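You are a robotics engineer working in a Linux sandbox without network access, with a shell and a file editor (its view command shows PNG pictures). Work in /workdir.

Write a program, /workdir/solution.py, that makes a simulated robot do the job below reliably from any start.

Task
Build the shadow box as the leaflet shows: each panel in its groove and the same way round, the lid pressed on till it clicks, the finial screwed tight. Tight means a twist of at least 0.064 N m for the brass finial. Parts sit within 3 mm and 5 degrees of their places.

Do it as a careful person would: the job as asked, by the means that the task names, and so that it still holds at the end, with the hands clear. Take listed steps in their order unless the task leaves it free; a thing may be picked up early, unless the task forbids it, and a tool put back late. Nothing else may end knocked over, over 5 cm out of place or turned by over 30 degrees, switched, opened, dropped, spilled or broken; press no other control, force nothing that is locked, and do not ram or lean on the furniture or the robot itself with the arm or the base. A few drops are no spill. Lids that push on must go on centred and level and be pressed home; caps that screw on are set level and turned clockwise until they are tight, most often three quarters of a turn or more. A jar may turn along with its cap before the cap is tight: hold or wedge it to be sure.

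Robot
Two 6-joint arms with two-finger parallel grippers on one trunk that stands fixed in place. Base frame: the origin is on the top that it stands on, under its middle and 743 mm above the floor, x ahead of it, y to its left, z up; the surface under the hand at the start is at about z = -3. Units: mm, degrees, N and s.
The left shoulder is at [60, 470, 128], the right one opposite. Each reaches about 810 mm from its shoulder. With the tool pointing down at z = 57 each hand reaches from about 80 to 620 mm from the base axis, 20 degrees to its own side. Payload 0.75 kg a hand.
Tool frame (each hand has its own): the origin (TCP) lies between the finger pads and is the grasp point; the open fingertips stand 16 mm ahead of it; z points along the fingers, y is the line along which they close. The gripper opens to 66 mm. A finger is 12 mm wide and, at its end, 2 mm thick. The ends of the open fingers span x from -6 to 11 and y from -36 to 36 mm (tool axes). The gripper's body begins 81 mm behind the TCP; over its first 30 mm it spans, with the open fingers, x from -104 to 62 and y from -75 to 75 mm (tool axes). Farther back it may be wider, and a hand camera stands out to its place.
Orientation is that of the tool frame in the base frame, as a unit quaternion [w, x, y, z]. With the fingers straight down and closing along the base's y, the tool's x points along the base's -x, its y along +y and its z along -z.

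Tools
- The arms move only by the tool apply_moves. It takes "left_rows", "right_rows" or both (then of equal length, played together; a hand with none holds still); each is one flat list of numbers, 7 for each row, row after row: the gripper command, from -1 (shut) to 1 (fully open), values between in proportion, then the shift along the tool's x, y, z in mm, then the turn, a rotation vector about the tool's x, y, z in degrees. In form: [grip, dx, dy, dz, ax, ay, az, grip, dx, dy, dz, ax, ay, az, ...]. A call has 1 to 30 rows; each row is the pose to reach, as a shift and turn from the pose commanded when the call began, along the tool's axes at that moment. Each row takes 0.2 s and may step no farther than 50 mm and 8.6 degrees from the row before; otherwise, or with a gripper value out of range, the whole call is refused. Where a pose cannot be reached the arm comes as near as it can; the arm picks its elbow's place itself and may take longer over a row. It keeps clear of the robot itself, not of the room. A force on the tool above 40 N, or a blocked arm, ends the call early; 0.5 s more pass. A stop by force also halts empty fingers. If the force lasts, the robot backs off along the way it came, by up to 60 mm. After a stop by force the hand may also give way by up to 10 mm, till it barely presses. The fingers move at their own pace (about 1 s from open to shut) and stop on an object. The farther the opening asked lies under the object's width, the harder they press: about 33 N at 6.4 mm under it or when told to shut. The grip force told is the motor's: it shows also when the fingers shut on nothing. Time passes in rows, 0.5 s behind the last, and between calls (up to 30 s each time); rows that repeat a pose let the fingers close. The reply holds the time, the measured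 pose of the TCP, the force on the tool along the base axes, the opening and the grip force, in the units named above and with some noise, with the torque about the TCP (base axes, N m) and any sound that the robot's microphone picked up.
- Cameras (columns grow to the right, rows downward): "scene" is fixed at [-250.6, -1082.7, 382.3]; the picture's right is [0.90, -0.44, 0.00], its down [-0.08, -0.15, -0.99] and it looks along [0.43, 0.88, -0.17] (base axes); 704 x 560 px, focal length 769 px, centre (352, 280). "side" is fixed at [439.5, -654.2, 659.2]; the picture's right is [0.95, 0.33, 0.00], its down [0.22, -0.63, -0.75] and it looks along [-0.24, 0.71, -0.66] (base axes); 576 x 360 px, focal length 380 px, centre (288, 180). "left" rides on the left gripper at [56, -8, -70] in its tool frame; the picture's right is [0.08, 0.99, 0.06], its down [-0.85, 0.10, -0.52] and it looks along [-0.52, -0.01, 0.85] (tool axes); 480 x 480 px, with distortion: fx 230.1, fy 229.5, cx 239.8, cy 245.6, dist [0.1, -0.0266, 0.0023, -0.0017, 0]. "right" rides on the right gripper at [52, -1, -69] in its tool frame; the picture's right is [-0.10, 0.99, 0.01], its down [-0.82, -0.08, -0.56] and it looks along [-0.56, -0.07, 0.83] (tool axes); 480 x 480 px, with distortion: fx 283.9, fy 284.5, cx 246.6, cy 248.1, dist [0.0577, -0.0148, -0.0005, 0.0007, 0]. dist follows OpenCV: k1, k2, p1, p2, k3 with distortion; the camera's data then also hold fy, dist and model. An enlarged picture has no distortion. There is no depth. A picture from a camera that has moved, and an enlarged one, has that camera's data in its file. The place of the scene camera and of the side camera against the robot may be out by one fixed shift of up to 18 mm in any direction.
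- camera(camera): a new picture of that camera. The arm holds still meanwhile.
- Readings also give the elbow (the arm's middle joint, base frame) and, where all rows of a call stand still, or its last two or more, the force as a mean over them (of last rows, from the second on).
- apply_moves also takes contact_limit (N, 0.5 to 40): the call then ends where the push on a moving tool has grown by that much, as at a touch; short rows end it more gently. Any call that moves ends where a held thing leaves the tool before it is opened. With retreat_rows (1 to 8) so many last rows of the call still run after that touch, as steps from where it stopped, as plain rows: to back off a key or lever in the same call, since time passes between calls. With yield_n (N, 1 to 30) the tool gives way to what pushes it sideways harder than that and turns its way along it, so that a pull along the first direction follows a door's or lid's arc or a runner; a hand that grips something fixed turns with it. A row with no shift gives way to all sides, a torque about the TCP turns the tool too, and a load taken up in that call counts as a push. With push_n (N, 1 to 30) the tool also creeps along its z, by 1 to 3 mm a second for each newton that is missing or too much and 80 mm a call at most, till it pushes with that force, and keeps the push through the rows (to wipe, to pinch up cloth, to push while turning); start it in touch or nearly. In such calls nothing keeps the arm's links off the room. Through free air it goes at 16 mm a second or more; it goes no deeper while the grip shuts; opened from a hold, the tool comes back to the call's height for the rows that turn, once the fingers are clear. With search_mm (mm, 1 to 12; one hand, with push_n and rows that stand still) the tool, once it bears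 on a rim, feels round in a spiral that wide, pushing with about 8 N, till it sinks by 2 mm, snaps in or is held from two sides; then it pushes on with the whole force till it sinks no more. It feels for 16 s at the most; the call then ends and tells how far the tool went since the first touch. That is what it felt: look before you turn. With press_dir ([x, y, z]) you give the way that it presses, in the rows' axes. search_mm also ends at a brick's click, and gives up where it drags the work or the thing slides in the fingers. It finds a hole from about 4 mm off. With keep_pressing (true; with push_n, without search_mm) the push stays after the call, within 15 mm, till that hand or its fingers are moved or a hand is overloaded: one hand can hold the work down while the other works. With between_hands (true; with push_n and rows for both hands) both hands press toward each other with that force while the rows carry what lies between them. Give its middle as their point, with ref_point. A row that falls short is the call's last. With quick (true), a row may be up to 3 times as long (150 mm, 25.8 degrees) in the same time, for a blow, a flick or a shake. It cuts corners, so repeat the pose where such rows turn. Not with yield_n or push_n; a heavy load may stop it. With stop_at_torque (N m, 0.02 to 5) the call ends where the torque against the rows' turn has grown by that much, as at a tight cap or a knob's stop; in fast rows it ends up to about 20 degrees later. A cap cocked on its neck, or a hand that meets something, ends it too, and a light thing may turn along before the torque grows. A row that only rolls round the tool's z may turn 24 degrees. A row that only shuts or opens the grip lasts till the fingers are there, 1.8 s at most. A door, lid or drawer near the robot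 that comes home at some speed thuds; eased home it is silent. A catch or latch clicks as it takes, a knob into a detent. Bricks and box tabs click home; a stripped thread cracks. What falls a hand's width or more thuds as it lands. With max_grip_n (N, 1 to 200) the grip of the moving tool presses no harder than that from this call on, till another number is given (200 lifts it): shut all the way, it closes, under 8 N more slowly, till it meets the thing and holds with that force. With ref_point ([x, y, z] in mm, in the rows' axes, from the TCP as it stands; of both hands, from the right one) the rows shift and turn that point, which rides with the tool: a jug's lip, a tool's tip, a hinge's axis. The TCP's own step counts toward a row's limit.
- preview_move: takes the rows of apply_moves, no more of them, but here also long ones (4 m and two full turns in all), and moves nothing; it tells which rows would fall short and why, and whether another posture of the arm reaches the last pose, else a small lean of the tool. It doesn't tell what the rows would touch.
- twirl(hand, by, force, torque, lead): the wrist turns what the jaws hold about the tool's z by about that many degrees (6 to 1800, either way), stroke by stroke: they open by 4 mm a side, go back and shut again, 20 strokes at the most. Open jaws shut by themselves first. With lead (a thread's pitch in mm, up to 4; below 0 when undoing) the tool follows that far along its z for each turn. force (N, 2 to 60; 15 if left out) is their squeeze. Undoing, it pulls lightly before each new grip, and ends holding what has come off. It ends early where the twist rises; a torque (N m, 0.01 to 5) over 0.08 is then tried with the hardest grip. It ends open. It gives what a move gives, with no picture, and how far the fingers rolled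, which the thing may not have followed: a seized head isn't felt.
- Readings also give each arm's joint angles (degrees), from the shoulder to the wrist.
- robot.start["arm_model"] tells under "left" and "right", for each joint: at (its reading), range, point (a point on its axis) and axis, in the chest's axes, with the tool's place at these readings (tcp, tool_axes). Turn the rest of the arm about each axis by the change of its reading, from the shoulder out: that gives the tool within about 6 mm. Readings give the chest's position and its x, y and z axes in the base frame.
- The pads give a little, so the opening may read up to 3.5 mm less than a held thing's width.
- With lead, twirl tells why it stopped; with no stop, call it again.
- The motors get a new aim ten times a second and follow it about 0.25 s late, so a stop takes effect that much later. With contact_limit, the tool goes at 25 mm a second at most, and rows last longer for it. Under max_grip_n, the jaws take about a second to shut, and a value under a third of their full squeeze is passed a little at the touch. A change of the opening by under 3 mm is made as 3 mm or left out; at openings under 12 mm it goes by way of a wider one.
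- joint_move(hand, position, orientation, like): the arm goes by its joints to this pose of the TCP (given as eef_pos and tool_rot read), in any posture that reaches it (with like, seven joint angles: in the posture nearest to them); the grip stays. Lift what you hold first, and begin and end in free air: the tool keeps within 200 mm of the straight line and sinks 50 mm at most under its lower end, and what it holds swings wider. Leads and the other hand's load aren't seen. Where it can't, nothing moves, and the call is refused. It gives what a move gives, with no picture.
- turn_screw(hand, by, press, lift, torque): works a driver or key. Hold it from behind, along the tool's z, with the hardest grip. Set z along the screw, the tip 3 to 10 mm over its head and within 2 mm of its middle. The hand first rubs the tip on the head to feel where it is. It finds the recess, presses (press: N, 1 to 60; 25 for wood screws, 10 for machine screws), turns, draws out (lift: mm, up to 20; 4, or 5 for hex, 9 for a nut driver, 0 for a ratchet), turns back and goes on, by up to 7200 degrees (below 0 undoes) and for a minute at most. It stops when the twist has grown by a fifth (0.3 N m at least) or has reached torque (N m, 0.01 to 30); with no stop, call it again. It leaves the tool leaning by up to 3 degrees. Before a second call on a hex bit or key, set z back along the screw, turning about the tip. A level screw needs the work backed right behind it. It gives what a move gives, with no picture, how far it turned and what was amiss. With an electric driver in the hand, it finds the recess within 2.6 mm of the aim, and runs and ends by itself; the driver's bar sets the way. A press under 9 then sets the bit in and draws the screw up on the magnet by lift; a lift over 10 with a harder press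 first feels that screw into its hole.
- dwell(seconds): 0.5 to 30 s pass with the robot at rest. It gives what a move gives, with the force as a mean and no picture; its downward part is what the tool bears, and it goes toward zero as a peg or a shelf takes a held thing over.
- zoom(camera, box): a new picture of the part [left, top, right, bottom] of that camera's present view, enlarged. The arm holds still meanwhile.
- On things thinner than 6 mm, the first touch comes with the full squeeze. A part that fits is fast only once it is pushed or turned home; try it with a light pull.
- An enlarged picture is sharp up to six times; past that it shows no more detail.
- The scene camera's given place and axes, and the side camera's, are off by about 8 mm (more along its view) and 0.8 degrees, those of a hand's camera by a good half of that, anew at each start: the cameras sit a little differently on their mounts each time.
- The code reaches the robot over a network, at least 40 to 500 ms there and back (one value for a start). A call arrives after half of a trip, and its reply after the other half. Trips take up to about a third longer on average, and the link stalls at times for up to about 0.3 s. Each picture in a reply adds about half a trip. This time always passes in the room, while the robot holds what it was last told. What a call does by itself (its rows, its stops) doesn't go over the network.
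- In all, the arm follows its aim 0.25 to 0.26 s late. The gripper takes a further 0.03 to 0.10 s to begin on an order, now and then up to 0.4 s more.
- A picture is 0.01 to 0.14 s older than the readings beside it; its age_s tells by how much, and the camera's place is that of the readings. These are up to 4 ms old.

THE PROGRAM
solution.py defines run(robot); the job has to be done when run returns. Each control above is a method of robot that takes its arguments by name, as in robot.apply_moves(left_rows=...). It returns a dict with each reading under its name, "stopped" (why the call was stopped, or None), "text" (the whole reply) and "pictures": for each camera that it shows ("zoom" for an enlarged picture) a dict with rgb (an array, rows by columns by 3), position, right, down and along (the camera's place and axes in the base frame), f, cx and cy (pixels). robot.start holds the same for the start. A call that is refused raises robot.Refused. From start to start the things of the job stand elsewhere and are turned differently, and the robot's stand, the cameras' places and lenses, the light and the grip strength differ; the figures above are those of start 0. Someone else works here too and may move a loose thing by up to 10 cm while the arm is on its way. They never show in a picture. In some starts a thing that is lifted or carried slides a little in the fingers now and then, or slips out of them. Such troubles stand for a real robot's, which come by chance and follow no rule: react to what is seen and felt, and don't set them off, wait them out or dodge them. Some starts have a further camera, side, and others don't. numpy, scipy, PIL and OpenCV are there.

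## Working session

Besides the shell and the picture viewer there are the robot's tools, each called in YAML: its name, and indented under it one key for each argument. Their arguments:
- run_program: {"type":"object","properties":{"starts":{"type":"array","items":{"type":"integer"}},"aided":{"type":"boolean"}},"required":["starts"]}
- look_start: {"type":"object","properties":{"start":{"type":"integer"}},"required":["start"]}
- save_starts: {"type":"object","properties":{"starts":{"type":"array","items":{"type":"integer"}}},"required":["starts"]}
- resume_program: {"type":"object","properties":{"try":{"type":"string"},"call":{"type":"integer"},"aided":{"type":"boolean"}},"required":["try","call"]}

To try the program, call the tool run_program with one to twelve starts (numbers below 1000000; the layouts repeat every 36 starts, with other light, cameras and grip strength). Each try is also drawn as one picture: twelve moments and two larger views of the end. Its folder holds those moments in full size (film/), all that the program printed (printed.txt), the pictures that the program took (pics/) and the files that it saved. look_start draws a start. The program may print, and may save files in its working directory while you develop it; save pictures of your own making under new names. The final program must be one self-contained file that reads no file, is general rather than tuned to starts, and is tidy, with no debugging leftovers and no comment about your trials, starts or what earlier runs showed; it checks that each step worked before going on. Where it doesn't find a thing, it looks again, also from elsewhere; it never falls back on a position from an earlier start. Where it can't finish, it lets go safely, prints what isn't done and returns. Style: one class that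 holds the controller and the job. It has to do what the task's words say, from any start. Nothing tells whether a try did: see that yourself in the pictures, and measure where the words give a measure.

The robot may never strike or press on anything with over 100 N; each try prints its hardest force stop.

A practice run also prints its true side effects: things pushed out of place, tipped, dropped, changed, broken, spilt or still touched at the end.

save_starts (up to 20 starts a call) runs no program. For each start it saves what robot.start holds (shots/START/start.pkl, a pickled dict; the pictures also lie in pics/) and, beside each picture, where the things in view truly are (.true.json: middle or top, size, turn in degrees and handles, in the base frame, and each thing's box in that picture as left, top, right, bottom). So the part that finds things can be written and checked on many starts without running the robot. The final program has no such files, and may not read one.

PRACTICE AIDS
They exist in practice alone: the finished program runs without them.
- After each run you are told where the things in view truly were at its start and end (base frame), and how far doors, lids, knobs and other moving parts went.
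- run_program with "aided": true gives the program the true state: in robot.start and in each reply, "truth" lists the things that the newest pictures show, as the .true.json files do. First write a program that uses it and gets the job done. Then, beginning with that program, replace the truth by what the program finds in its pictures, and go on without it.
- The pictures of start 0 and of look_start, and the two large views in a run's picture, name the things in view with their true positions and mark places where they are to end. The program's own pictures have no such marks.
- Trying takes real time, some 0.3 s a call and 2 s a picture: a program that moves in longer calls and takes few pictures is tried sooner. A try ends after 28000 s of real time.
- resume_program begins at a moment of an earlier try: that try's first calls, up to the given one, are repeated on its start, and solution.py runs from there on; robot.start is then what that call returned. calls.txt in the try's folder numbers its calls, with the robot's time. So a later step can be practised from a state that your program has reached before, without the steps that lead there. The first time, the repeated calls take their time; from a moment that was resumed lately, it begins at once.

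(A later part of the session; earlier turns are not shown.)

View /workdir/runs/094_start323/film.png

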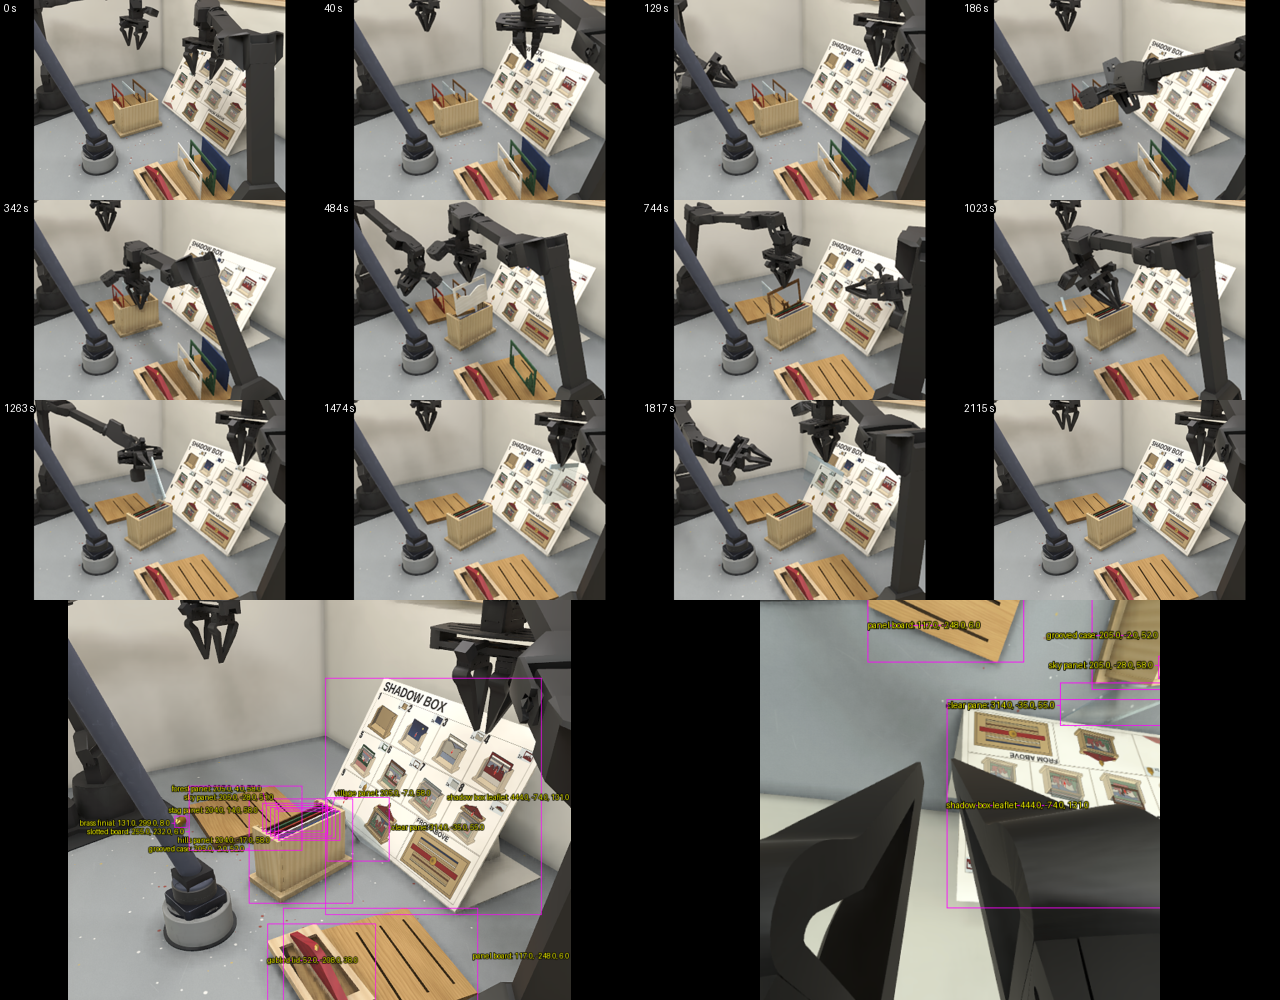

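```bash
cd /workdir; cat src/g_fallen.py; ls runs/094_start323 runs/094_start323/pics | head -20; ls runs/094_start323/pics | wc -l
```

```text
    # ------------------------------------------------------------------------------------ finding a fallen panel

    def new_paint(self, view, panel):
        """Where a view shows a panel's paint, and neither the table nor a known thing accounts for it."""
        paint, features = panel.solids[0].paint, view.features
        pixels = np.argwhere(np.ones(features.shape[:2]))[:, ::-1]
        known = cast(view, pixels, self.screens(view, panel))[1].reshape(len(features), -1)
        blind = ndimage.binary_dilation(np.isin(known, (BLACK, PAPER, WHITE, FROST, paint)), iterations=2)
        if paint == FROST:
            around = np.maximum(ndimage.median_filter(features[..., 0], 25), np.where(known < 0, 0, -9))
            striking = np.clip((features[..., 0] - around) / 0.12, 0, 1) * np.clip(1.5 - 10 * features[..., 1], 0, 1)
        else:
            striking = np.maximum(1 - np.exp(-0.5 * norm(features / [0.2, 0.07, 0.05], axis=2) ** 2), known >= 0)
        return (likeness(features, paint) * striking * ~blind).astype(np.float32)

    def probes(self, panel):
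        """Points along the middle of a panel's frame. Of the pane, only the band along its top shows."""
        return panel_rim(5)[:10 if panel is self.pane else None] * self.scale

    def plausible(self, probes, panel):
        """Whether a panel's probes lie mostly outside the other things, and the pane's clear of the white panel."""
        gaps = self.gaps(probes, panel)
        for thing in self.known():
            if panel is self.pane and thing.hull.paint == WHITE:
                gaps = np.minimum(gaps, distances(probes, [(thing.hull, self.placing(thing))]) - 5.5)
        return np.median(gaps, -1) > -3

    def tumbled(self, panel, views):
        """Poses of the middle of a panel's probes that put these on its paint in all views, the likeliest first."""
        probes = self.probes(panel) - self.probes(panel).mean(0)
        bars, weights, seeds = np.arange(len(probes)) // 10 % 2 * 2, [], []
        for view in map(self.placed, views):
            view = shrink(view, 2)
            weights.append((view, self.new_paint(view, panel)))
            odds = weights[-1][1].astype(float).ravel() + 0.01
            picks = self.random.choice(len(odds), 30000 // len(views), p=odds / odds.sum())
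            rows, columns = np.divmod(picks, len(view.features))
            lines = sight_lines(view, np.c_[columns, rows])
            drop = self.table + 200 * self.random.random((len(lines), 1)) ** 1.5 - view.pose[2, 3]
            seeds.append(view.pose[:3, 3] + lines * drop / np.minimum(lines[:, 2:], -0.3))

        def scatter(poses, mm, radians):
            steps = shift(*self.random.normal(0, mm, (3, len(poses))))
            steps[:, :3, :3] = Rotation.from_rotvec(self.random.normal(0, radians, (len(poses), 3))).as_matrix()
            return poses @ steps

        def score(poses):
            """The length of rim that shows on the paint. Seen edge-on, two bars count as one."""
            points = apply(poses, probes)
            total = np.minimum(points[..., 2].min(1) + 3 - self.table, 0) / 30
            for view, ridges in maps:
                along_sight = np.einsum('ni,nij->nj', unit(poses[:, :3, 3] - view.pose[:3, 3]), poses[:, :3, :3])
                foreshortened = np.sqrt(np.abs(1 - along_sight[:, bars] ** 2))
                apart = np.minimum(0.5 + 2 * np.abs(along_sight[:, 1]) + (panel is self.pane), 1)
                total += apart * (foreshortened * np.tanh(10 * pick_out(view, ridges, points))).mean(1)
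            return total

        swarm = scatter(shift(*np.vstack(seeds).T), 0, 9)
        swarm = swarm @ shift(*self.random.choice(probes, len(swarm)).T)
        for blur, keep in (14, 1000), (9, 400), (5, 200), (3, 100):
            maps = [(view, np.subtract(*[cv2.GaussianBlur(weight, (0, 0), mm * view.f / view.pose[2, 3])
                                         for mm in (blur, 2.5 * blur)])) for view, weight in weights]
            swarm = swarm[np.argsort(-score(swarm))[:keep]]
            for mm in np.linspace(0.7, 0.2, 5) * blur:
                brood = np.concatenate([swarm, scatter(np.tile(swarm, (20, 1, 1)), mm, mm / 55)])
                swarm = brood[score(brood).reshape(-1, keep).argmax(0) * keep + np.arange(keep)]
        distinct = []
        swarm = swarm[np.argsort(-score(swarm))]
        for pose in swarm[self.plausible(apply(swarm, probes), panel)]:
            if all(norm(apply(pose, probes)[:, None] - apply(old, probes), axis=2).min(1).max() > 12
                   for old in distinct):
                distinct.append(pose)
        return distinct

    def locate_panel(self, panel, views):
        """Seeks a panel in some views, in any attitude. Tells whether it was found."""
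        is_pane = panel is self.pane
        turns, height = (rx(np.arange(0, 180, 30)), 5) if is_pane else (FLIPS, PANEL_HEIGHT / 2)
        poses = [pose @ each @ shift(z=height * self.scale)
                 for pose in self.tumbled(panel, views)[:4] for each in turns]
        poses += [panel.taken.pose] if panel.taken else []
        facing = [max(views, key=lambda view: abs(unit(view.pose[:3, 3] - p[:3, 3]) @ p[:3, 1])) for p in poses]

        def credible(pose, fits):
            return (sum((fit.share - 0.5) * fit.count for fit in fits) > (130 if panel.hull.paint == WHITE else 60)
                    and self.plausible(apply(pose, self.probes(panel)), panel))

        found = self.locate(panel, views, zip(poses, facing), credible)
        if found and is_pane:
            self.rest_pane([self.placed(view) for view in views])
        return found

    def rest_pane(self, views):
        """Swings the pane about its band till it hangs or rests on something, to the side that looks tinted."""
        pane = self.pane
        band = self.on(pane, z=-5.5)
        turns = np.degrees(np.arctan2(band[2, 1], -band[2, 2])) + np.arange(360)
        poses = band @ rx(turns) @ inv(band) @ self.where(pane)
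        x, z = grid(np.linspace(-64, 64, 9), np.linspace(0, -100, 34))
        points = apply(self.placing(pane, poses), np.c_[x, 0 * x, z])
        gaps = self.gaps(points, pane)
        touching = 3 + np.flatnonzero((gaps < -0.015 * z)[3:-2, z < -30].any(1))
        rests = np.array([180, min([180, *touching]), max([180, *touching])])
        rims = [apply(self.placing(pane, poses[rests]), panel_rim(inset)[10:]) for inset in both(3)]
        outer, inner = np.array([[pick_out(view, view.features, rim) for view in views] for rim in rims])
        tint = np.tanh((outer - inner) @ [10, 10, 0]).mean((0, 2))
        unpropped = (rests != 180) & (gaps[rests][:, z > -55].min(1) > 6)
        sunk = points[rests, :, 2].min(1) < self.table - 3
        merit = tint + 0.3 * np.cos(np.radians(2 * turns[rests])) - 0.5 * unpropped - sunk
        self.dbg('rests', rests, tint * 10, (turns[rests] + 90) % 180 - 90, merit * 10)
        self.suppose(pane, poses[rests[merit.argmax()]], 2, 2)

    # ------------------------------------------------------------------------------------ taking a panel

    def gaps(self, points, panel):
        """How far points are from the table and all but one panel. The inside of the case counts as free."""
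        return np.min([distances(points, itertools.product(self.case.solids, [self.placing(self.case)])),
                       self.room(points, [panel, self.case]), points[..., 2] - self.table], 0)

    def holds(self, along, tilt, slant=0, depth=10, opening=24):
        """Ways to hold a panel by each of its edges, with the tool's first and last pose in the panel's frame.

        The tool tilts in the panel's plane and slants out of it. At a moderate slant one finger scoops the edge up;
        at a right angle the fingers pinch a bar of the frame.
        """
        along, tilt, slant = [np.union1d(values, np.negative(values)) for values in (along, tilt, slant)]
        edge, along, tilt, slant, depth, opening, flip = grid(range(4), along, tilt, slant, depth, opening, (0, 180))
        across, out = self.scale * np.array([(70, 50), (50, 70)])[edge % 2].T
        pinch = np.abs(slant) == 90
        scoop = slant * ~pinch
        rim = shift(z=-50 * self.scale) @ ry(90 * edge) @ shift(along * across, 0, out - 5 * pinch)
        tool = shift(z=np.where(pinch, 2, -depth)) @ ry(tilt) @ rz(flip) @ DOWN @ shift(*-FINGERTIP)
        return Record(first=rim @ rx(slant) @ shift(y=np.sign(scoop) * (3 - opening / 2)) @ tool,
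                      last=rim @ rx(slant - scoop) @ shift(z=-3.5 * pinch) @ tool, rim=rim,
                      opening=opening, pinch=pinch, scoop=scoop,
                      cost=np.abs(scoop) / 2 + np.abs(tilt) * (0.2 + pinch) + 8 * np.abs(along) + 15 * pinch
                      + 2 * (10 - depth) + (24 - opening) / 3)

    def entry(self, panel, height, inset=1.8, tilt=5.0):
        """A panel's pose with its lower right corner so high over its groove and so far from the case's wall."""
        corner = self.on(self.case, CASE_INNER - inset, panel.groove, CASE_TOP + height) @ ry(tilt)
        return corner @ shift(-PANEL_HALF * self.scale, 0, PANEL_HEIGHT * self.scale)

    def unfitness(self, arm, panel, grasps):
        """How ill some holds suit an arm for putting a panel into the case. At 1, they don't."""
        x, _, z = np.moveaxis((grasps @ shift(*FINGERTIP))[..., :3, 3], -1, 0)
        elbow = solve_joints(arm.shoulder, self.entry(panel, 17) @ grasps)[..., 2]
        by_top = (np.abs(x) < 27) & (np.abs(z + 9.5) < 4.5) & (lean(grasps @ DOWN) < 18)
        return np.where(by_top, np.clip((40 - elbow) / 13, 0, 1), 1)

    def hold_costs(self, arm, panel, poses, holds):
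        """How awkward each hold is at each of a stack of poses of a panel."""
        tools = poses[:, None] @ holds.first
        body = np.min([self.ease(arm, t, [panel], False)
                       for t in (tools, tools @ shift(z=-80), shift(z=125) @ tools)], 0)
        feasible = (body > 0) & ((holds.scoop == 0) | (holds.scoop * poses[:, None, 2, 1] < -5))
        itself = list(itertools.product(panel.solids if len(panel.solids) > 2 else [panel.hull],
                                        [self.placing(panel, np.eye(4))]))
        tips = np.zeros(body.shape)
        for opening in set(holds.opening):
            chosen, pinching = feasible & (holds.opening == opening), holds.pinch & (holds.opening == opening)
            fingers = wire(finger_shape(opening), 6)
            swept = np.vstack([fingers, fingers - 12 * UP, wire(finger_shape(opening / 3)[:2], 6)])
            tips[chosen] = self.gaps(apply(tools[chosen], swept), panel).min(1)
            feasible[:, pinching] &= distances(apply(holds.last[pinching], fingers), itself).min(1) > 2
        return (holds.cost + 2 * np.maximum(15 - body, 0) + 6 * np.maximum(4 - tips, 0) ** 2 + 1e3 * ~feasible
                + np.abs(solve_joints(arm.shoulder, tools)[..., [3, 5]]).sum(-1) / 60
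                + 20 * self.unfitness(arm, panel, holds.last))

    def take_panel(self, panel):
        """Lifts a panel by the best hold that the things round it allow."""
        holds = self.holds((0, 0.3, 0.6, 0.85), (0, 12, 30, 55), (0, 22, 45, 90), (6, 10), (10, 24))
        for _ in range(4):
            for arm in self.arms:
                self.park(arm)
            costs = self.varied(np.vstack([self.hold_costs(arm, panel, self.where(panel)[None], holds)
                                           for arm in self.arms]))
            if costs.min() < AWKWARD:
                break
            if self.clamps(panel, self.where(panel)[None])[0].min() < AWKWARD:
                self.hoist(panel)
            else:
                self.drag(panel)
        else:
            raise RuntimeError(f'there is no hold on the {panel.name}')
        number, best = np.unravel_index(costs.argmin(), costs.shape)
        arm, hold = self.arms[number], Record(**{key: values[best] for key, values in vars(holds).items()})
        self.dbg('hold', arm.name, costs.min(), apply(hold.last, FINGERTIP), lean(hold.last @ DOWN), 'pinch' * int(hold.pinch), hold.scoop, hold.opening)
        self.reach_for(arm, panel, hold.first, hold.opening)
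        panel.slot, panel.taken = None, Record(pose=self.where(panel), opening=24, rise=60)
        if hold.scoop:
            inward = (self.where(panel) @ hold.rim)[:3, 2] * [-1, -1, 0]
            self.slide(arm, shift(*8 * inward - 2 * UP) @ self.aimed(arm), pace=3)
            self.grip(arm, 0)
            self.slide(arm, shift(*2 * abs(hold.scoop) * (UP + inward / 5)) @ self.aimed(arm), pace=5)
            self.suppose(panel, self.posture(arm).tool @ inv(hold.last), 5, 5)
        elif hold.pinch:
            self.slide(arm, self.where(panel) @ hold.last @ shift(z=3), pace=2)
        self.seize(arm, panel, hold.last, 10 if hold.pinch else 3)
        self.withdraw(arm, (125 - 2 * abs(hold.scoop)) * UP)

    def drag(self, panel):
        """Slides a lying panel by two fingertips on its face, round the other things, to where its edges can be had."""
        middle, normal, holds = self.middle(panel), self.random.normal, self.holds((0, 0.6), 0, 45, 16)
        arm, rim = self.nearest_arm(middle), apply(self.placing(panel), panel_rim(0)) + 4 * UP

        def motion(places):
            x, y, yaw = np.moveaxis(places, -1, 0)
            return shift(x, y) @ rz(yaw) @ shift(*-middle[:2])

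        start = np.r_[middle[:2], 0]
        ends = np.vstack([normal(start, (55, 55, 15), (250, 3)), normal((350, 0, 0), (45, 60, 50), (1000, 3))])
        borne = self.gaps(apply(motion(ends), middle + box(both(15), both(15), [-8])), panel).max(1) < 0
        ends = ends[borne & (self.gaps(apply(motion(ends), rim), panel).min(1) > 0)]
        poses = motion(ends) @ self.where(panel)
        costs = np.hstack([self.hold_costs(each, panel, poses, holds) for each in self.arms]
                          + [self.clamps(panel, poses)[0]])
        costs = costs.min(1) + norm(ends - start, axis=1) / 10
        yaw, tilt = grid(np.arange(0, 360, 20), (0, -15, 15, -30, 30))
        tools = shift(*middle + 1.5 * UP) @ rz(yaw) @ ry(tilt) @ DOWN @ shift(*-FINGERTIP)
        for end in ends[np.argsort(costs)][np.sort(costs) < AWKWARD][:40]:
            bends = normal((start + end) / 2, norm(end - start) / 4, (60, 3))
            paths = motion(np.hstack([np.linspace(start, bends, 8, axis=1), np.linspace(bends, end, 8, axis=1)]))
            gaps = self.gaps(apply(paths, rim), panel)
            path = paths[np.minimum(gaps, 2).sum((1, 2)).argmax()]
            passed = np.concatenate([path, shift(z=60) @ path[[0, -1]]])
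            free = self.ease(arm, passed[:, None] @ tools, [panel], False).min(0)
            if self.gaps(apply(path, rim), panel).min() > -2 and free.max() > -4:
                break
        else:
            raise RuntimeError(f'there is no hold on the {panel.name}')
        tool = tools[np.argmax(np.minimum(free, -2) - np.abs(tilt) / 20)]
        self.dbg('drag', start, end, free.max(), lean(tool @ DOWN))
        self.travel(arm, shift(z=60) @ tool)
        self.grip(arm, 40)
        self.approach(arm, shift(z=[30, 15, 5, 0]) @ tool, 15)
        for step in path[1:] @ inv(path[:-1]):
            self.bear_down(arm, 6)
            self.slide(arm, step @ self.aimed(arm), pace=5)
        self.suppose(panel, path[-1] @ self.where(panel), (8, 8, 1), (0.5, 0.5, 10))
        self.relax(arm)
        self.withdraw(arm, 60 * UP)
        self.measure(self.look_at(arm, panel, UP, 30), panel)

    def clamps(self, panel, poses):
        """Ways to press on opposite edges of a panel lying flat on the table: costs at each pose, and both tools."""
        holds = self.holds(0, 0, (50, 58, 66), 0, 6)
        left, right = np.nonzero(holds.rim[:, :3, 2] @ holds.rim[:, :3, 2].T < -0.5)
        costs = [self.hold_costs(arm, panel, shift(z=8) @ poses, holds) for arm in self.arms]
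        leftward = (poses[:, None] @ holds.rim[left])[..., 1, 2]
        unfit = (leftward < 0) | (self.middle(panel)[2] > self.table + 4.5)
        return (np.maximum(costs[0][:, left], costs[1][:, right]) - 20 * leftward + 1e3 * unfit,
                holds.first[np.c_[left, right]])

    def squeeze(self, panel, width, down):
        """Presses both hands' fingertips toward each other, and downward with some force (N). Gives their places."""
        for _ in range(14):
            tips = np.array([apply(self.posture(arm).tool, FINGERTIP) for arm in self.arms])
            if norm(tips[0] - tips[1]) < width - 14:
                raise RuntimeError(f'the {panel.name} is not between the hands')
            excess = [self.readings[name + '_wrist_force'] for name in SIDES] - 15 * unit(tips - tips[::-1]) - down * UP
            self.dbg('squeeze', norm(tips[0] - tips[1]) - width, tips[:, 2] - self.table, excess)
            if norm(excess, axis=1).max() < 4:
                break
            self.slide_both(*[shift(*np.outer(np.clip(0.4 * force, -3, 3), (0.5, 1, 1))) for force in excess])
        return tips

    def hoist(self, panel):
        """Lifts a lying panel between the fingertips of both hands, and lays it across a corner of the case."""
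        costs, pairs = self.clamps(panel, self.where(panel)[None])
        tools, middle = self.where(panel) @ pairs[self.varied(costs).argmin()], self.middle(panel)
        tips, shares = apply(tools, FINGERTIP[None])[:, 0], np.linspace(0, 1, 25)
        outward, width = unit((tips - middle) * [1, 1, 0]), norm(tips[0] - tips[1])
        for arm, tool, out in zip(self.arms, tools, outward):
            self.grip(arm, 6)
            self.travel(arm, shift(*5 * out + 60 * UP) @ tool)
            self.approach(arm, shift(*5 * out) @ shift(z=[30, 15, 7, 2]) @ tool, 15)
            self.bear_down(arm, 4)
        self.squeeze(panel, width, 4)
        goal = min([self.on(self.case, x, 10, CASE_TOP + 1.5)[:3, 3] for x in both(45)], key=lambda p: norm(p - middle))
        way, yaw = goal - middle, np.degrees(np.arctan2(*outward[0, :2]))
        across = shift(*(middle + np.outer(shares, way)).T[:2]) @ rz(shares * yaw) @ shift(*-middle[:2])
        for motions in shift(z=shares ** 2 * (way[2] + 24)), across:
            self.slide_both(motions, motions)
            tips = self.squeeze(panel, width, 0)
        self.slide_both(*[shift(z=shares * (goal[2] - 3 - tip[2])) for tip in tips])
        self.slide_both(*[shift(y=shares * 35 * arm.side) for arm in self.arms])
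        self.suppose(panel, shift(z=way[2]) @ across[-1] @ self.where(panel), (5, 5, 1), (0.5, 0.5, 5))
        self.clear_hands()
        self.measure(self.look_at(self.nearest_arm(goal), panel, UP, 20), panel)

    def bed_for(self, panel):
        """A pose on a free part of the table at which a held panel lies as low as the hand allows."""
        arm = self.holder(panel)
        x, y, yaw, slope, roll = self.random.uniform((100, -400, 0, 0, 0), (450, 400, 360, 70, 360), (3000, 5)).T
        poses = shift(x, y) @ rz(yaw) @ ry(slope) @ rz(roll) @ DOWN @ panel.spot.pose
        heights = apply(self.placing(panel, poses), panel.skin)[..., 2]
        poses = shift(z=self.table - heights.min(1)) @ poses
        return poses[np.argmin(np.ptp(heights, axis=1)
                               - 50 * self.ease(arm, self.tool_for(panel, shift(z=10) @ poses)))]

    def examine(self, panel):
        """Has the other hand look at both faces of a held panel, to tell how it lies in the fingers."""
        arm = self.holder(panel)
        watcher, middle = self.other(arm), shift(z=-self.scale * PANEL_HEIGHT / 2)
        self.park(watcher)
        self.grip(watcher, NARROW)
        self.travel(arm, shift(230, 130 * arm.side, 310) @ rz(-90 * arm.side) @ DOWN)
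        views = [self.look_at(watcher, panel, (x, watcher.side, 0.6), 30) for x in both(1)]
        sway = 5 if self.readings[arm.name + '_opening'] > 5 else 0.4

        def support(pose):
            self.suppose(panel, pose, (8, 1 + sway, 8), (sway, 5 + 2 * self.attempt, sway), arm)
            return sum(self.fit(view, panel).support for view in views)

        poses = self.where(panel) @ middle @ FLIPS @ inv(middle)
        support(poses[np.argmax(np.add([support(pose) for pose in poses], (6, 0, 0, 0)))])
        if not any([self.see(view, panel) for view in views]):
            raise RuntimeError(f'the {panel.name} does not show in the fingers')
        self.park(watcher)
        self.park(arm)

    def hand_over(self, thing, grasps, costs, width):
        """Passes a thing to the other hand, which takes it by one of some grasps where it is width thick."""
        giver = self.holder(thing)
        taker, uniform = self.other(giver), self.random.uniform
        x, y, z, yaw, slope, roll = uniform((170, -60, 230, 0, 0, 0), (320, 60, 330, 360, 90, 360), (800, 6)).T
        tools = shift(x, y, z) @ rz(yaw) @ ry(slope) @ rz(roll) @ DOWN
        tools = tools[self.ease(giver, tools) > 25]
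        takes = (tools @ thing.spot.pose)[:, None] @ grasps
        joints = [solve_joints(arm.shoulder, poses) for arm, poses in ((giver, tools[:, None]), (taker, takes))]
        (ours, radii), (theirs, _) = [arm_balls(links(arm.shoulder, q), 24) for arm, q in zip((giver, taker), joints)]
        apart = np.min([(norm(theirs - ours[:, :, [i]], axis=-1) - radii).min(-1) - r for i, r in enumerate(radii)], 0)
        free = np.min([apart] + [self.ease(taker, takes @ shift(z=-back), [thing]) for back in (0, 80)], 0)
        cost = (costs + 10 * np.maximum(12 - free, 0) - np.minimum(free, 30) / 5
                + sum(np.abs(q[..., [3, 5]]).sum(-1) for q in joints) / 40)
        pose, best = np.unravel_index(cost.argmin(), cost.shape)
        self.dbg('hand over', cost.min(), free[pose, best], apply(grasps[best], FINGERTIP), joints[0][pose], joints[1][pose, best])
        if free[pose, best] < 0:
            raise RuntimeError(f'the {thing.name} cannot be handed over')
        self.travel(giver, tools[pose])
        self.reach_for(taker, thing, grasps[best], width + 21)
        opening = self.readings[giver.name + '_opening']
        self.seize(taker, thing, grasps[best], width)
        self.let_go(giver, opening + NARROW, 70)
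        self.park(giver)

runs/094_start323:
calls.txt
film
film.png
pics
printed.txt
solution.py

runs/094_start323/pics:
000_left.json
000_left.png
000_right.json
000_right.png
000_scene.json
000_scene.png
000_side.json
000_side.png
011_zoom.json
011_zoom.png
014_zoom.json
360
```

```bash
cd /workdir; grep -n "zoom" runs/094_start323/calls.txt | awk '{print $1,$2,$3,$4}' | tail -110 | tr '\n' ';' | cut -c1-3500; echo; sed -n 1,3p runs/094_start323/calls.txt | cut -c1-200; grep -n "left the tool" runs/094_start323/calls.txt | cut -c1-200
```

```text
417:417 835.4 s zoom;421:421 842.7 s zoom;425:425 849.9 s zoom;430:430 858.2 s zoom;433:433 863.5 s zoom;436:436 867.0 s zoom;440:440 876.0 s zoom;444:444 883.5 s zoom;447:447 888.5 s zoom;479:479 936.3 s zoom;485:485 947.8 s zoom;504:504 980.4 s zoom;509:509 987.9 s zoom;512:512 991.8 s zoom;516:516 1002.4 s zoom;519:519 1005.7 s zoom;525:525 1018.8 s zoom;528:528 1024.1 s zoom;531:531 1029.0 s zoom;535:535 1036.7 s zoom;540:540 1045.0 s zoom;543:543 1049.1 s zoom;546:546 1052.4 s zoom;549:549 1058.8 s zoom;553:553 1065.6 s zoom;557:557 1072.1 s zoom;564:564 1087.0 s zoom;570:570 1097.9 s zoom;575:575 1105.8 s zoom;578:578 1108.5 s zoom;581:581 1113.6 s zoom;584:584 1117.3 s zoom;589:589 1129.0 s zoom;592:592 1131.9 s zoom;596:596 1140.3 s zoom;599:599 1143.0 s zoom;606:606 1158.8 s zoom;610:610 1167.4 s zoom;613:613 1173.2 s zoom;617:617 1181.4 s zoom;620:620 1185.1 s zoom;623:623 1190.2 s zoom;629:629 1203.0 s zoom;645:645 1235.5 s zoom;650:650 1248.1 s zoom;659:659 1269.3 s zoom;675:675 1300.4 s zoom;680:680 1313.2 s zoom;688:688 1331.5 s zoom;692:692 1342.0 s zoom;699:699 1353.5 s zoom;708:708 1373.5 s zoom;716:716 1391.2 s zoom;721:721 1404.5 s zoom;729:729 1422.8 s zoom;734:734 1434.4 s zoom;742:742 1448.5 s zoom;751:751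 1470.2 s zoom;759:759 1488.1 s zoom;764:764 1501.0 s zoom;772:772 1519.2 s zoom;776:776 1529.7 s zoom;782:782 1539.6 s zoom;791:791 1561.4 s zoom;799:799 1579.5 s zoom;804:804 1592.5 s zoom;812:812 1611.3 s zoom;816:816 1622.1 s zoom;826:826 1641.8 s zoom;835:835 1662.8 s zoom;843:843 1680.3 s zoom;848:848 1693.5 s zoom;857:857 1715.5 s zoom;874:874 1749.4 s zoom;879:879 1762.5 s zoom;889:889 1786.3 s zoom;905:905 1817.9 s zoom;910:910 1830.6 s zoom;921:921 1849.5 s zoom;924:924 1853.0 s zoom;927:927 1857.1 s zoom;931:931 1867.2 s zoom;934:934 1869.9 s zoom;940:940 1882.4 s zoom;943:943 1887.5 s zoom;946:946 1892.4 s zoom;950:950 1899.6 s zoom;953:953 1908.3 s zoom;957:957 1915.8 s zoom;961:961 1923.7 s zoom;965:965 1934.8 s zoom;968:968 1938.5 s zoom;973:973 1950.7 s zoom;981:981 1973.1 s zoom;998:998 2002.4 s zoom;1003:1003 2010.4 s zoom;1006:1006 2013.9 s zoom;1010:1010 2021.5 s zoom;1013:1013 2024.8 s zoom;1019:1019 2037.6 s zoom;1022:1022 2040.5 s zoom;1026:1026 2048.7 s zoom;1029:1029 2052.0 s zoom;1035:1035 2067.9 s zoom;1038:1038 2071.2 s zoom;1041:1041 2074.2 s zoom;1044:1044 2078.9 s zoom;1049:1049 2090.0 s zoom;1053:1053 2099.2 s zoom;1059:1059 2112.7 s zoom;

1 3.0 s apply_moves
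2 4.8 s apply_moves
3 9.4 s apply_moves
```

```bash
cd /workdir; cat > v/m323.py <<'E'
import cv2,numpy as np,sys
run=sys.argv[1]; ids=sys.argv[2:]
ims=[]
for i in ids:
    im=cv2.imread(f'runs/{run}/pics/{int(i):03d}_zoom.png'); im=cv2.resize(im,(400,400)); cv2.putText(im,i,(5,22),0,.7,(0,0,255),2); ims.append(im)
while len(ims)%4: ims.append(ims[0]*0)
cv2.imwrite('v/m.jpg',np.vstack([np.hstack(ims[k:k+4]) for k in range(0,len(ims),4)]))
E
./py v/m323.py 094_start323 675 680 688 692 699 716 721 729 734 742 772 782
```

```text
[ WARN:0@0.007] global loadsave.cpp:275 findDecoder imread_('runs/094_start323/pics/675_zoom.png'): can't open/read file: check file path/integrity
Traceback (most recent call last):
  File "/workdir/v/m323.py", line 5, in <module>
    im=cv2.imread(f'runs/{run}/pics/{int(i):03d}_zoom.png'); im=cv2.resize(im,(400,400)); cv2.putText(im,i,(5,22),0,.7,(0,0,255),2); ims.append(im)
                                                                ~~~~~~~~~~^^^^^^^^^^^^^^
cv2.error: OpenCV(4.12.0) /io/opencv/modules/imgproc/src/resize.cpp:4208: error: (-215:Assertion failed) !ssize.empty() in function 'resize'
```

View /workdir/v/m.jpg

```text
The path /workdir/v/m.jpg does not exist. Please provide a valid path.
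```

```bash
cd /workdir; ls runs/094_start323/pics | grep png | tail -80 | tr '\n' ' '; ls runs/094_start323/pics | tail -5; ls runs/094_start323/film; df -h . | tail -1
```

```text
477_zoom.png 480_zoom.png 485_zoom.png 489_zoom.png 492_zoom.png 525_zoom.png 531_zoom.png 551_zoom.png 556_zoom.png 559_zoom.png 563_zoom.png 566_zoom.png 572_zoom.png 576_zoom.png 579_zoom.png 583_zoom.png 588_zoom.png 591_zoom.png 594_zoom.png 597_zoom.png 601_zoom.png 605_zoom.png 613_zoom.png 619_zoom.png 624_zoom.png 627_zoom.png 630_zoom.png 633_zoom.png 638_zoom.png 641_zoom.png 646_zoom.png 649_zoom.png 656_zoom.png 660_zoom.png 663_zoom.png 667_zoom.png 670_zoom.png 673_zoom.png 680_zoom.png 696_zoom.png 701_zoom.png 711_zoom.png 727_zoom.png 732_zoom.png 741_zoom.png 745_zoom.png 752_zoom.png 761_zoom.png 769_zoom.png 775_zoom.png 783_zoom.png 788_zoom.png 796_zoom.png 805_zoom.png 814_zoom.png 819_zoom.png 827_zoom.png 831_zoom.png 837_zoom.png 847_zoom.png 855_zoom.png 860_zoom.png 868_zoom.png 872_zoom.png 883_zoom.png 892_zoom.png 900_zoom.png 905_zoom.png 914_zoom.png 932_zoom.png 937_zoom.png 947_zoom.png 964_zoom.png 969_zoom.png 980_zoom.png 983_zoom.png 986_zoom.png 990_zoom.png 993_zoom.png 999_zoom.png 990_zoom.png
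993_zoom.json
993_zoom.png
999_zoom.json
999_zoom.png
00_0s.png
01_40s.png
02_129s.png
03_186s.png
04_342s.png
05_484s.png
06_744s.png
07_1023s.png
08_1263s.png
09_1474s.png
10_1817s.png
11_2115s.png
/dev/vda        252G   29G   53G  36% /
```

```bash
cd /workdir; cat > v/m323.py <<'E'
import cv2,numpy as np,sys,glob
run=sys.argv[1]; ids=sys.argv[2:]
calls=[l.split()[0] for l in open(f'runs/{run}/calls.txt') if 'zoom' in l]
pics=sorted(glob.glob(f'runs/{run}/pics/*_zoom.png'),key=lambda p:int(p.split('/')[-1].split('_')[0]))
print(len(calls),len(pics)); M=dict(zip(calls,pics))
ims=[]
for i in ids:
    im=cv2.imread(M[i]); im=cv2.resize(im,(400,400)); cv2.putText(im,i,(5,22),0,.7,(0,0,255),2); ims.append(im)
while len(ims)%4: ims.append(ims[0]*0)
cv2.imwrite('v/m.jpg',np.vstack([np.hstack(ims[k:k+4]) for k in range(0,len(ims),4)]))
E
./py v/m323.py 094_start323 675 680 688 692 699 716 721 729 734 742 772 782
```

```text
176 176
```

View /workdir/v/m.jpg

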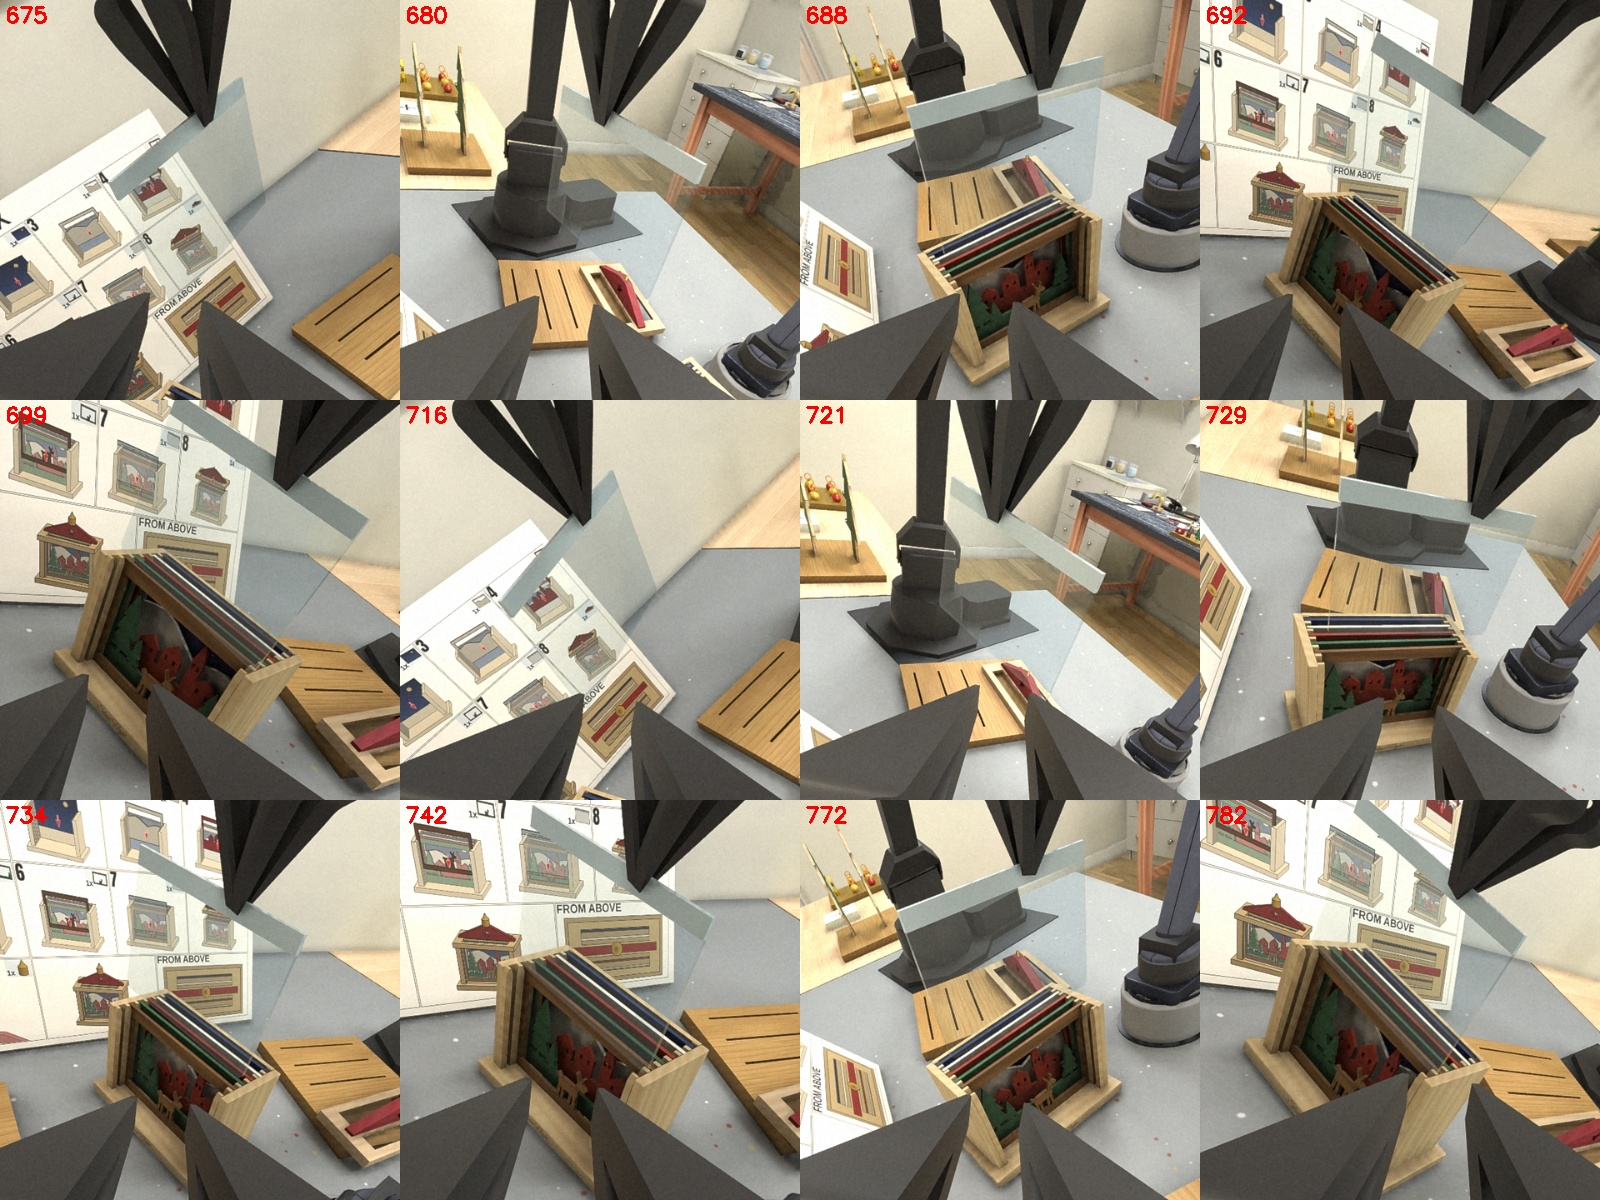

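```bash
cd /workdir; cat > v/m2.py <<'E'
import cv2,numpy as np,sys,glob
run=sys.argv[1]; ids=sys.argv[2:]
calls=[l.split()[0] for l in open(f'runs/{run}/calls.txt') if 'zoom' in l]
pics=sorted(glob.glob(f'runs/{run}/pics/*_zoom.png'),key=lambda p:int(p.split('/')[-1].split('_')[0]))
M=dict(zip(calls,pics))
ims=[]
for i in ids:
    im=cv2.imread(M[i]); im=cv2.resize(im,(900,900),interpolation=cv2.INTER_CUBIC)[:720]; cv2.putText(im,i,(5,22),0,.7,(0,0,255),2); ims.append(im)
cv2.imwrite('v/m.jpg',np.vstack([np.hstack(ims[k:k+2]) for k in range(0,len(ims),2)]))
E
./py v/m2.py 094_start323 699 742 782 826; sed -n 1,75p src/b_shapes.py
```

```text
# ---------------------------------------------------------------------------------------- shapes

# Colours against the table's: warmth, its fall with lightness, magenta, their spread; lightness, its spread.
PAINTS = np.array([
    [0.13, 0.0, 0.0, 0.09, 0.2, 0.3],
    [0.4, 0.32, -0.045, 0.16, 0.0, 1.5],
    [0.66, 0.2, 0.0, 0.18, 0.0, 1.5],
    [0.95, 0.0, 0.44, 0.35, 0.0, 9.0],
    [1.12, 0.0, -0.27, 0.32, 0.0, 9.0],
    [0.1, 0.0, 0.0, 0.3, -1.3, 0.45],
    [-0.48, 0.0, 0.08, 0.25, -0.9, 0.7],
    [0.19, 0.25, -0.02, 0.16, 0.0, 0.7],
    [0.05, 0.0, -0.3, 0.2, -0.8, 0.7],
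    [0.6, 0.15, 0.02, 0.24, -0.8, 0.45],
    [0.0, 0.0, -0.02, 0.15, 0.1, 0.45],
    [0.5, 0.0, -0.1, 0.4, 0.0, 0.6]])
PAPER, WOOD, OAK, RED, BRASS, BLACK, NAVY, WHITE, GREEN, BROWN, FROST, YELLOW = range(len(PAINTS))

# Nominal sizes; the kit's common scale is measured.
CASE_TOP, CASE_FLOOR, CASE_INNER, CASE_OUTER, CASE_DEPTH = 112.2, 10.7, 70.75, 77.8, 35.5
GROOVES = 27.5 - 11 * np.arange(6)
PANEL_HALF, PANEL_HEIGHT, PANEL_TOP_IN_SLOT = 70.0, 100.0, 103.2
SLOT_ROWS = ((-25, 25, 75), (-75, -25, 25), (5, 45, 85), (-85, -45, -5))
LID_SKIRT, GABLE_TOP, STUD_TOP = 7.0, 45.0, 51.6
LID_SEAT = CASE_TOP - LID_SKIRT
FINIAL_RADIUS, FINIAL_FOOT, FINIAL_POINT = 10.0, 8.0, 22.0
TOPPLED = shift(y=-45) @ rx(-95.85) @ shift(0, -45.9, -CASE_FLOOR)  # the case as it lies on its back
TIGHT = 0.064  # N m


def box(xs, ys, zs):
    return np.array(list(itertools.product(xs, ys, zs)), float)


def prism(outline, axis, ends):
    return np.vstack([np.insert(np.array(outline, float), axis, end, 1) for end in ends])


def ring(radius, sides=20):
    return radius * rz(np.arange(sides) * 360 / sides)[:, :2, 0]


def both(half):
    return -half, half


def solid(corners, paint=BLACK):
    planes = ConvexHull(corners).equations
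    planes = planes[np.unique(np.round(planes, 3) + 0.0, axis=0, return_index=True)[1]]
    on = (np.abs(corners @ planes[:, :3].T + planes[:, 3]) < 1e-3).astype(int)
    return Record(corners=corners, planes=planes, paint=paint, edges=corners[np.argwhere(np.tril(on @ on.T > 1, -1))])


def wall(pose):
    return solid(apply(pose, box(both(900), (0, 400), both(900))))


def wire(solids, step):
    """Points on the edges of solids, about a step apart."""
    points = np.vstack([np.linspace(a, b, int(norm(b - a) / step) + 2) for part in solids for a, b in part.edges])
    return points[np.unique(points // (step / 3), axis=0, return_index=True)[1]]


def distances(points, bodies):
    """How far points lie outside all of some bodies (solid, placing)."""
    flat = points.reshape(-1, 3).T
    gaps = [(planes[:, :3] @ flat + planes[:, 3:]).max(0) for planes in (b.planes @ inv(p) for b, p in bodies)]
    return np.min(gaps, 0).reshape(points.shape[:-1])


def case_shape():
    """Origin under its middle, the back wall at +y. The ribs come last."""
    walls = (CASE_FLOOR, CASE_TOP)
    parts = [box(both(88), both(45.9), (0, CASE_FLOOR)), box(both(CASE_INNER), (31.5, CASE_DEPTH), walls)]
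    parts += [box((side * CASE_INNER, side * CASE_OUTER), both(CASE_DEPTH), walls) for side in (1, -1)]
```

View /workdir/v/m.jpg

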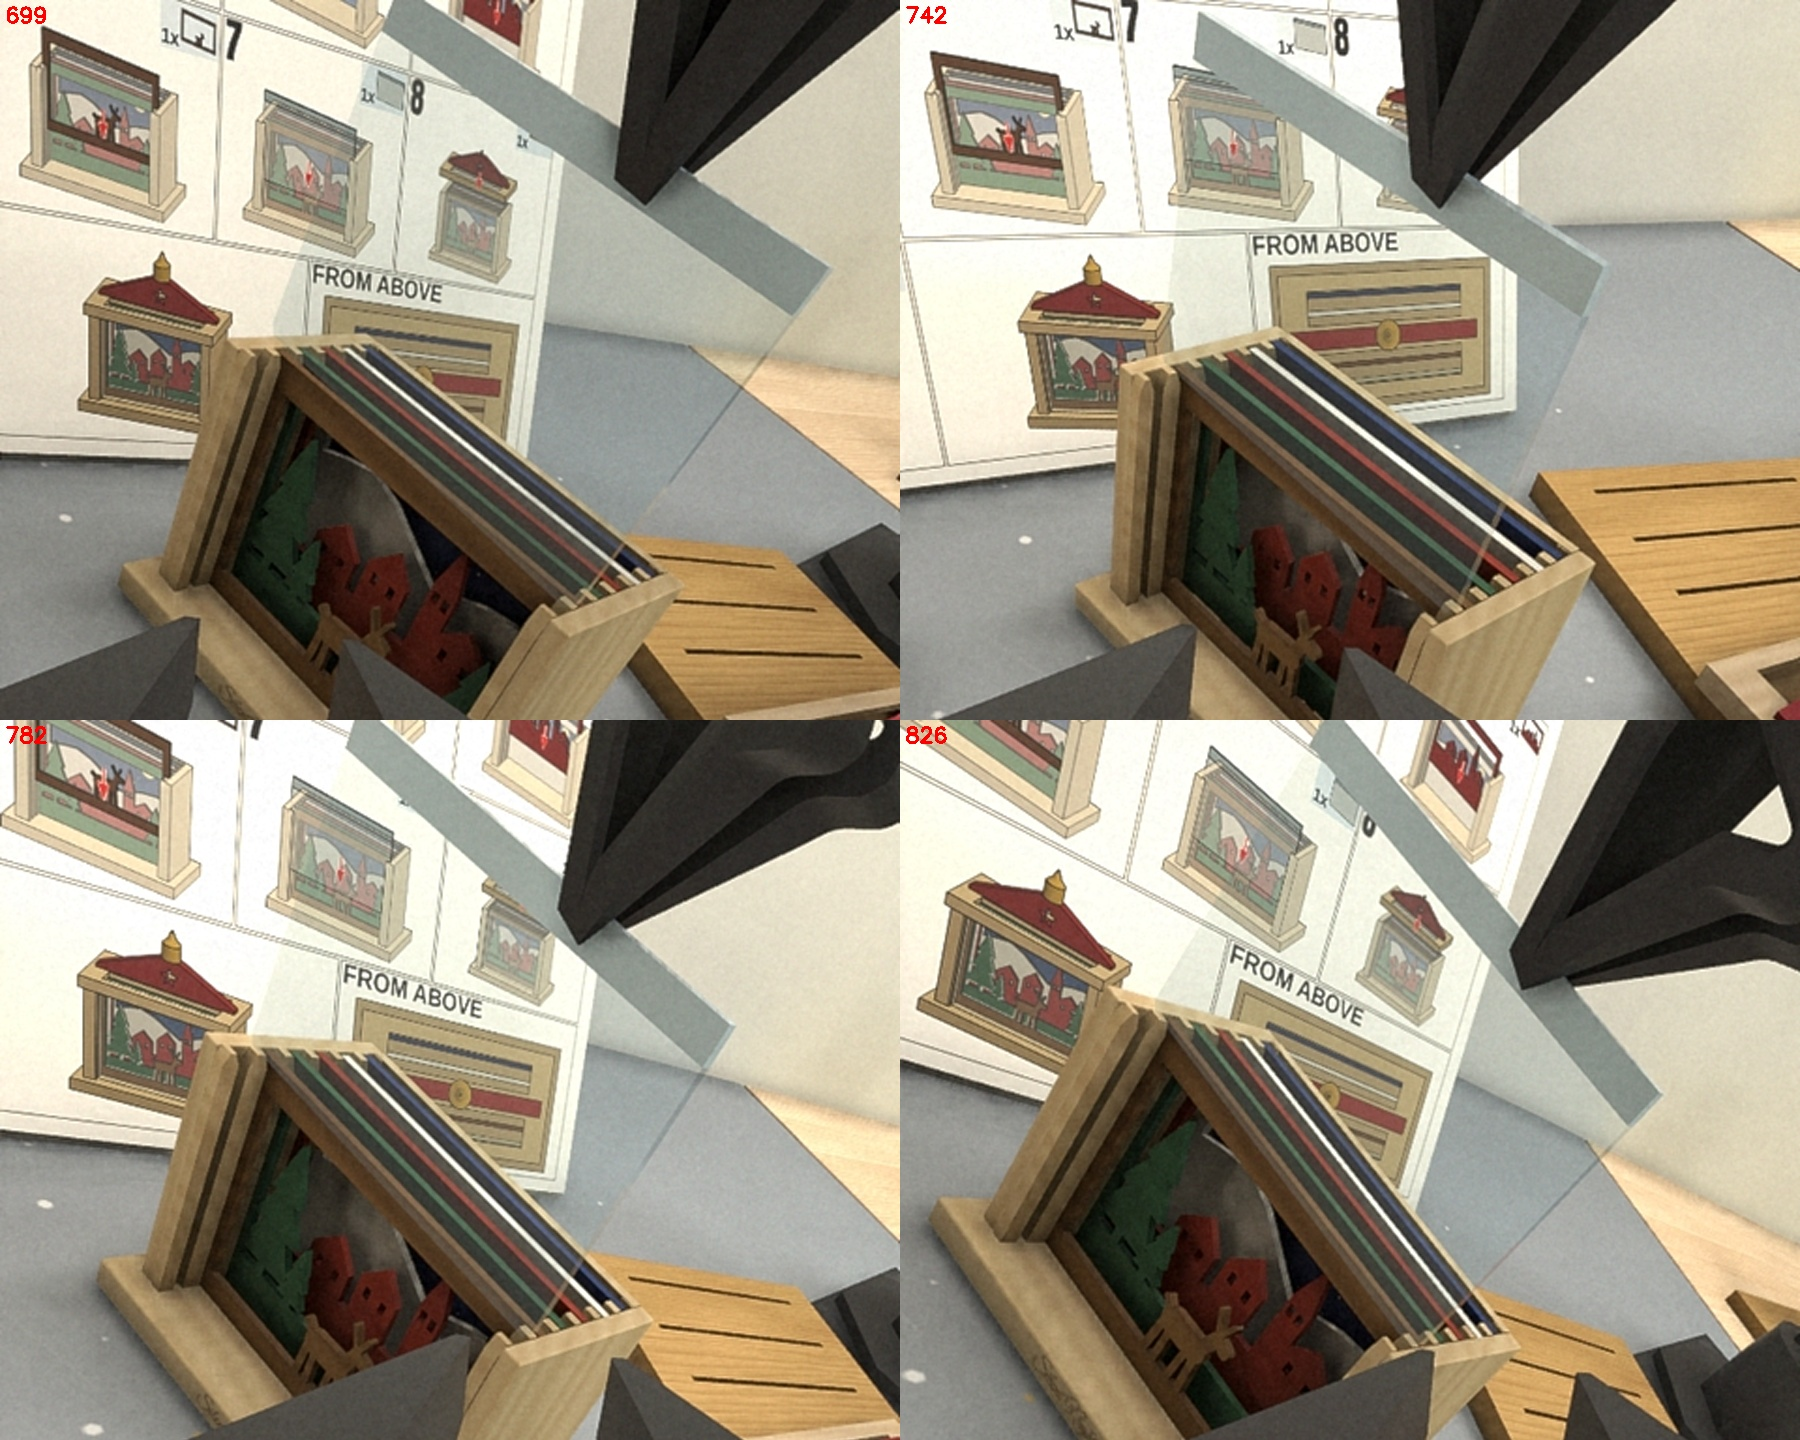

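```bash
cd /workdir; sed -n 684,700p runs/094_start323/calls.txt; cat > solution.py <<'E'
def run(robot):
    r = robot.camera(camera='scene')
    print({k: r[k] for k in r if k.startswith('right_')})
    for t in r.get('truth') or []:
        if 'pane' in t['name'].split() or 'case' in t['name']: print(t)
E
```

```text
684 1326.3 s apply_moves
685 1327.1 s joint_move
686 1330.4 s apply_moves
687 1331.5 s dwell
688 1331.5 s zoom
689 1336.8 s apply_moves
690 1340.9 s apply_moves
691 1342.0 s dwell
692 1342.0 s zoom
693 1344.5 s apply_moves
694 1346.7 s apply_moves
695 1348.5 s apply_moves
696 1349.8 s apply_moves
697 1352.4 s apply_moves
698 1353.5 s dwell
699 1353.5 s zoom
700 1355.6 s apply_moves
```

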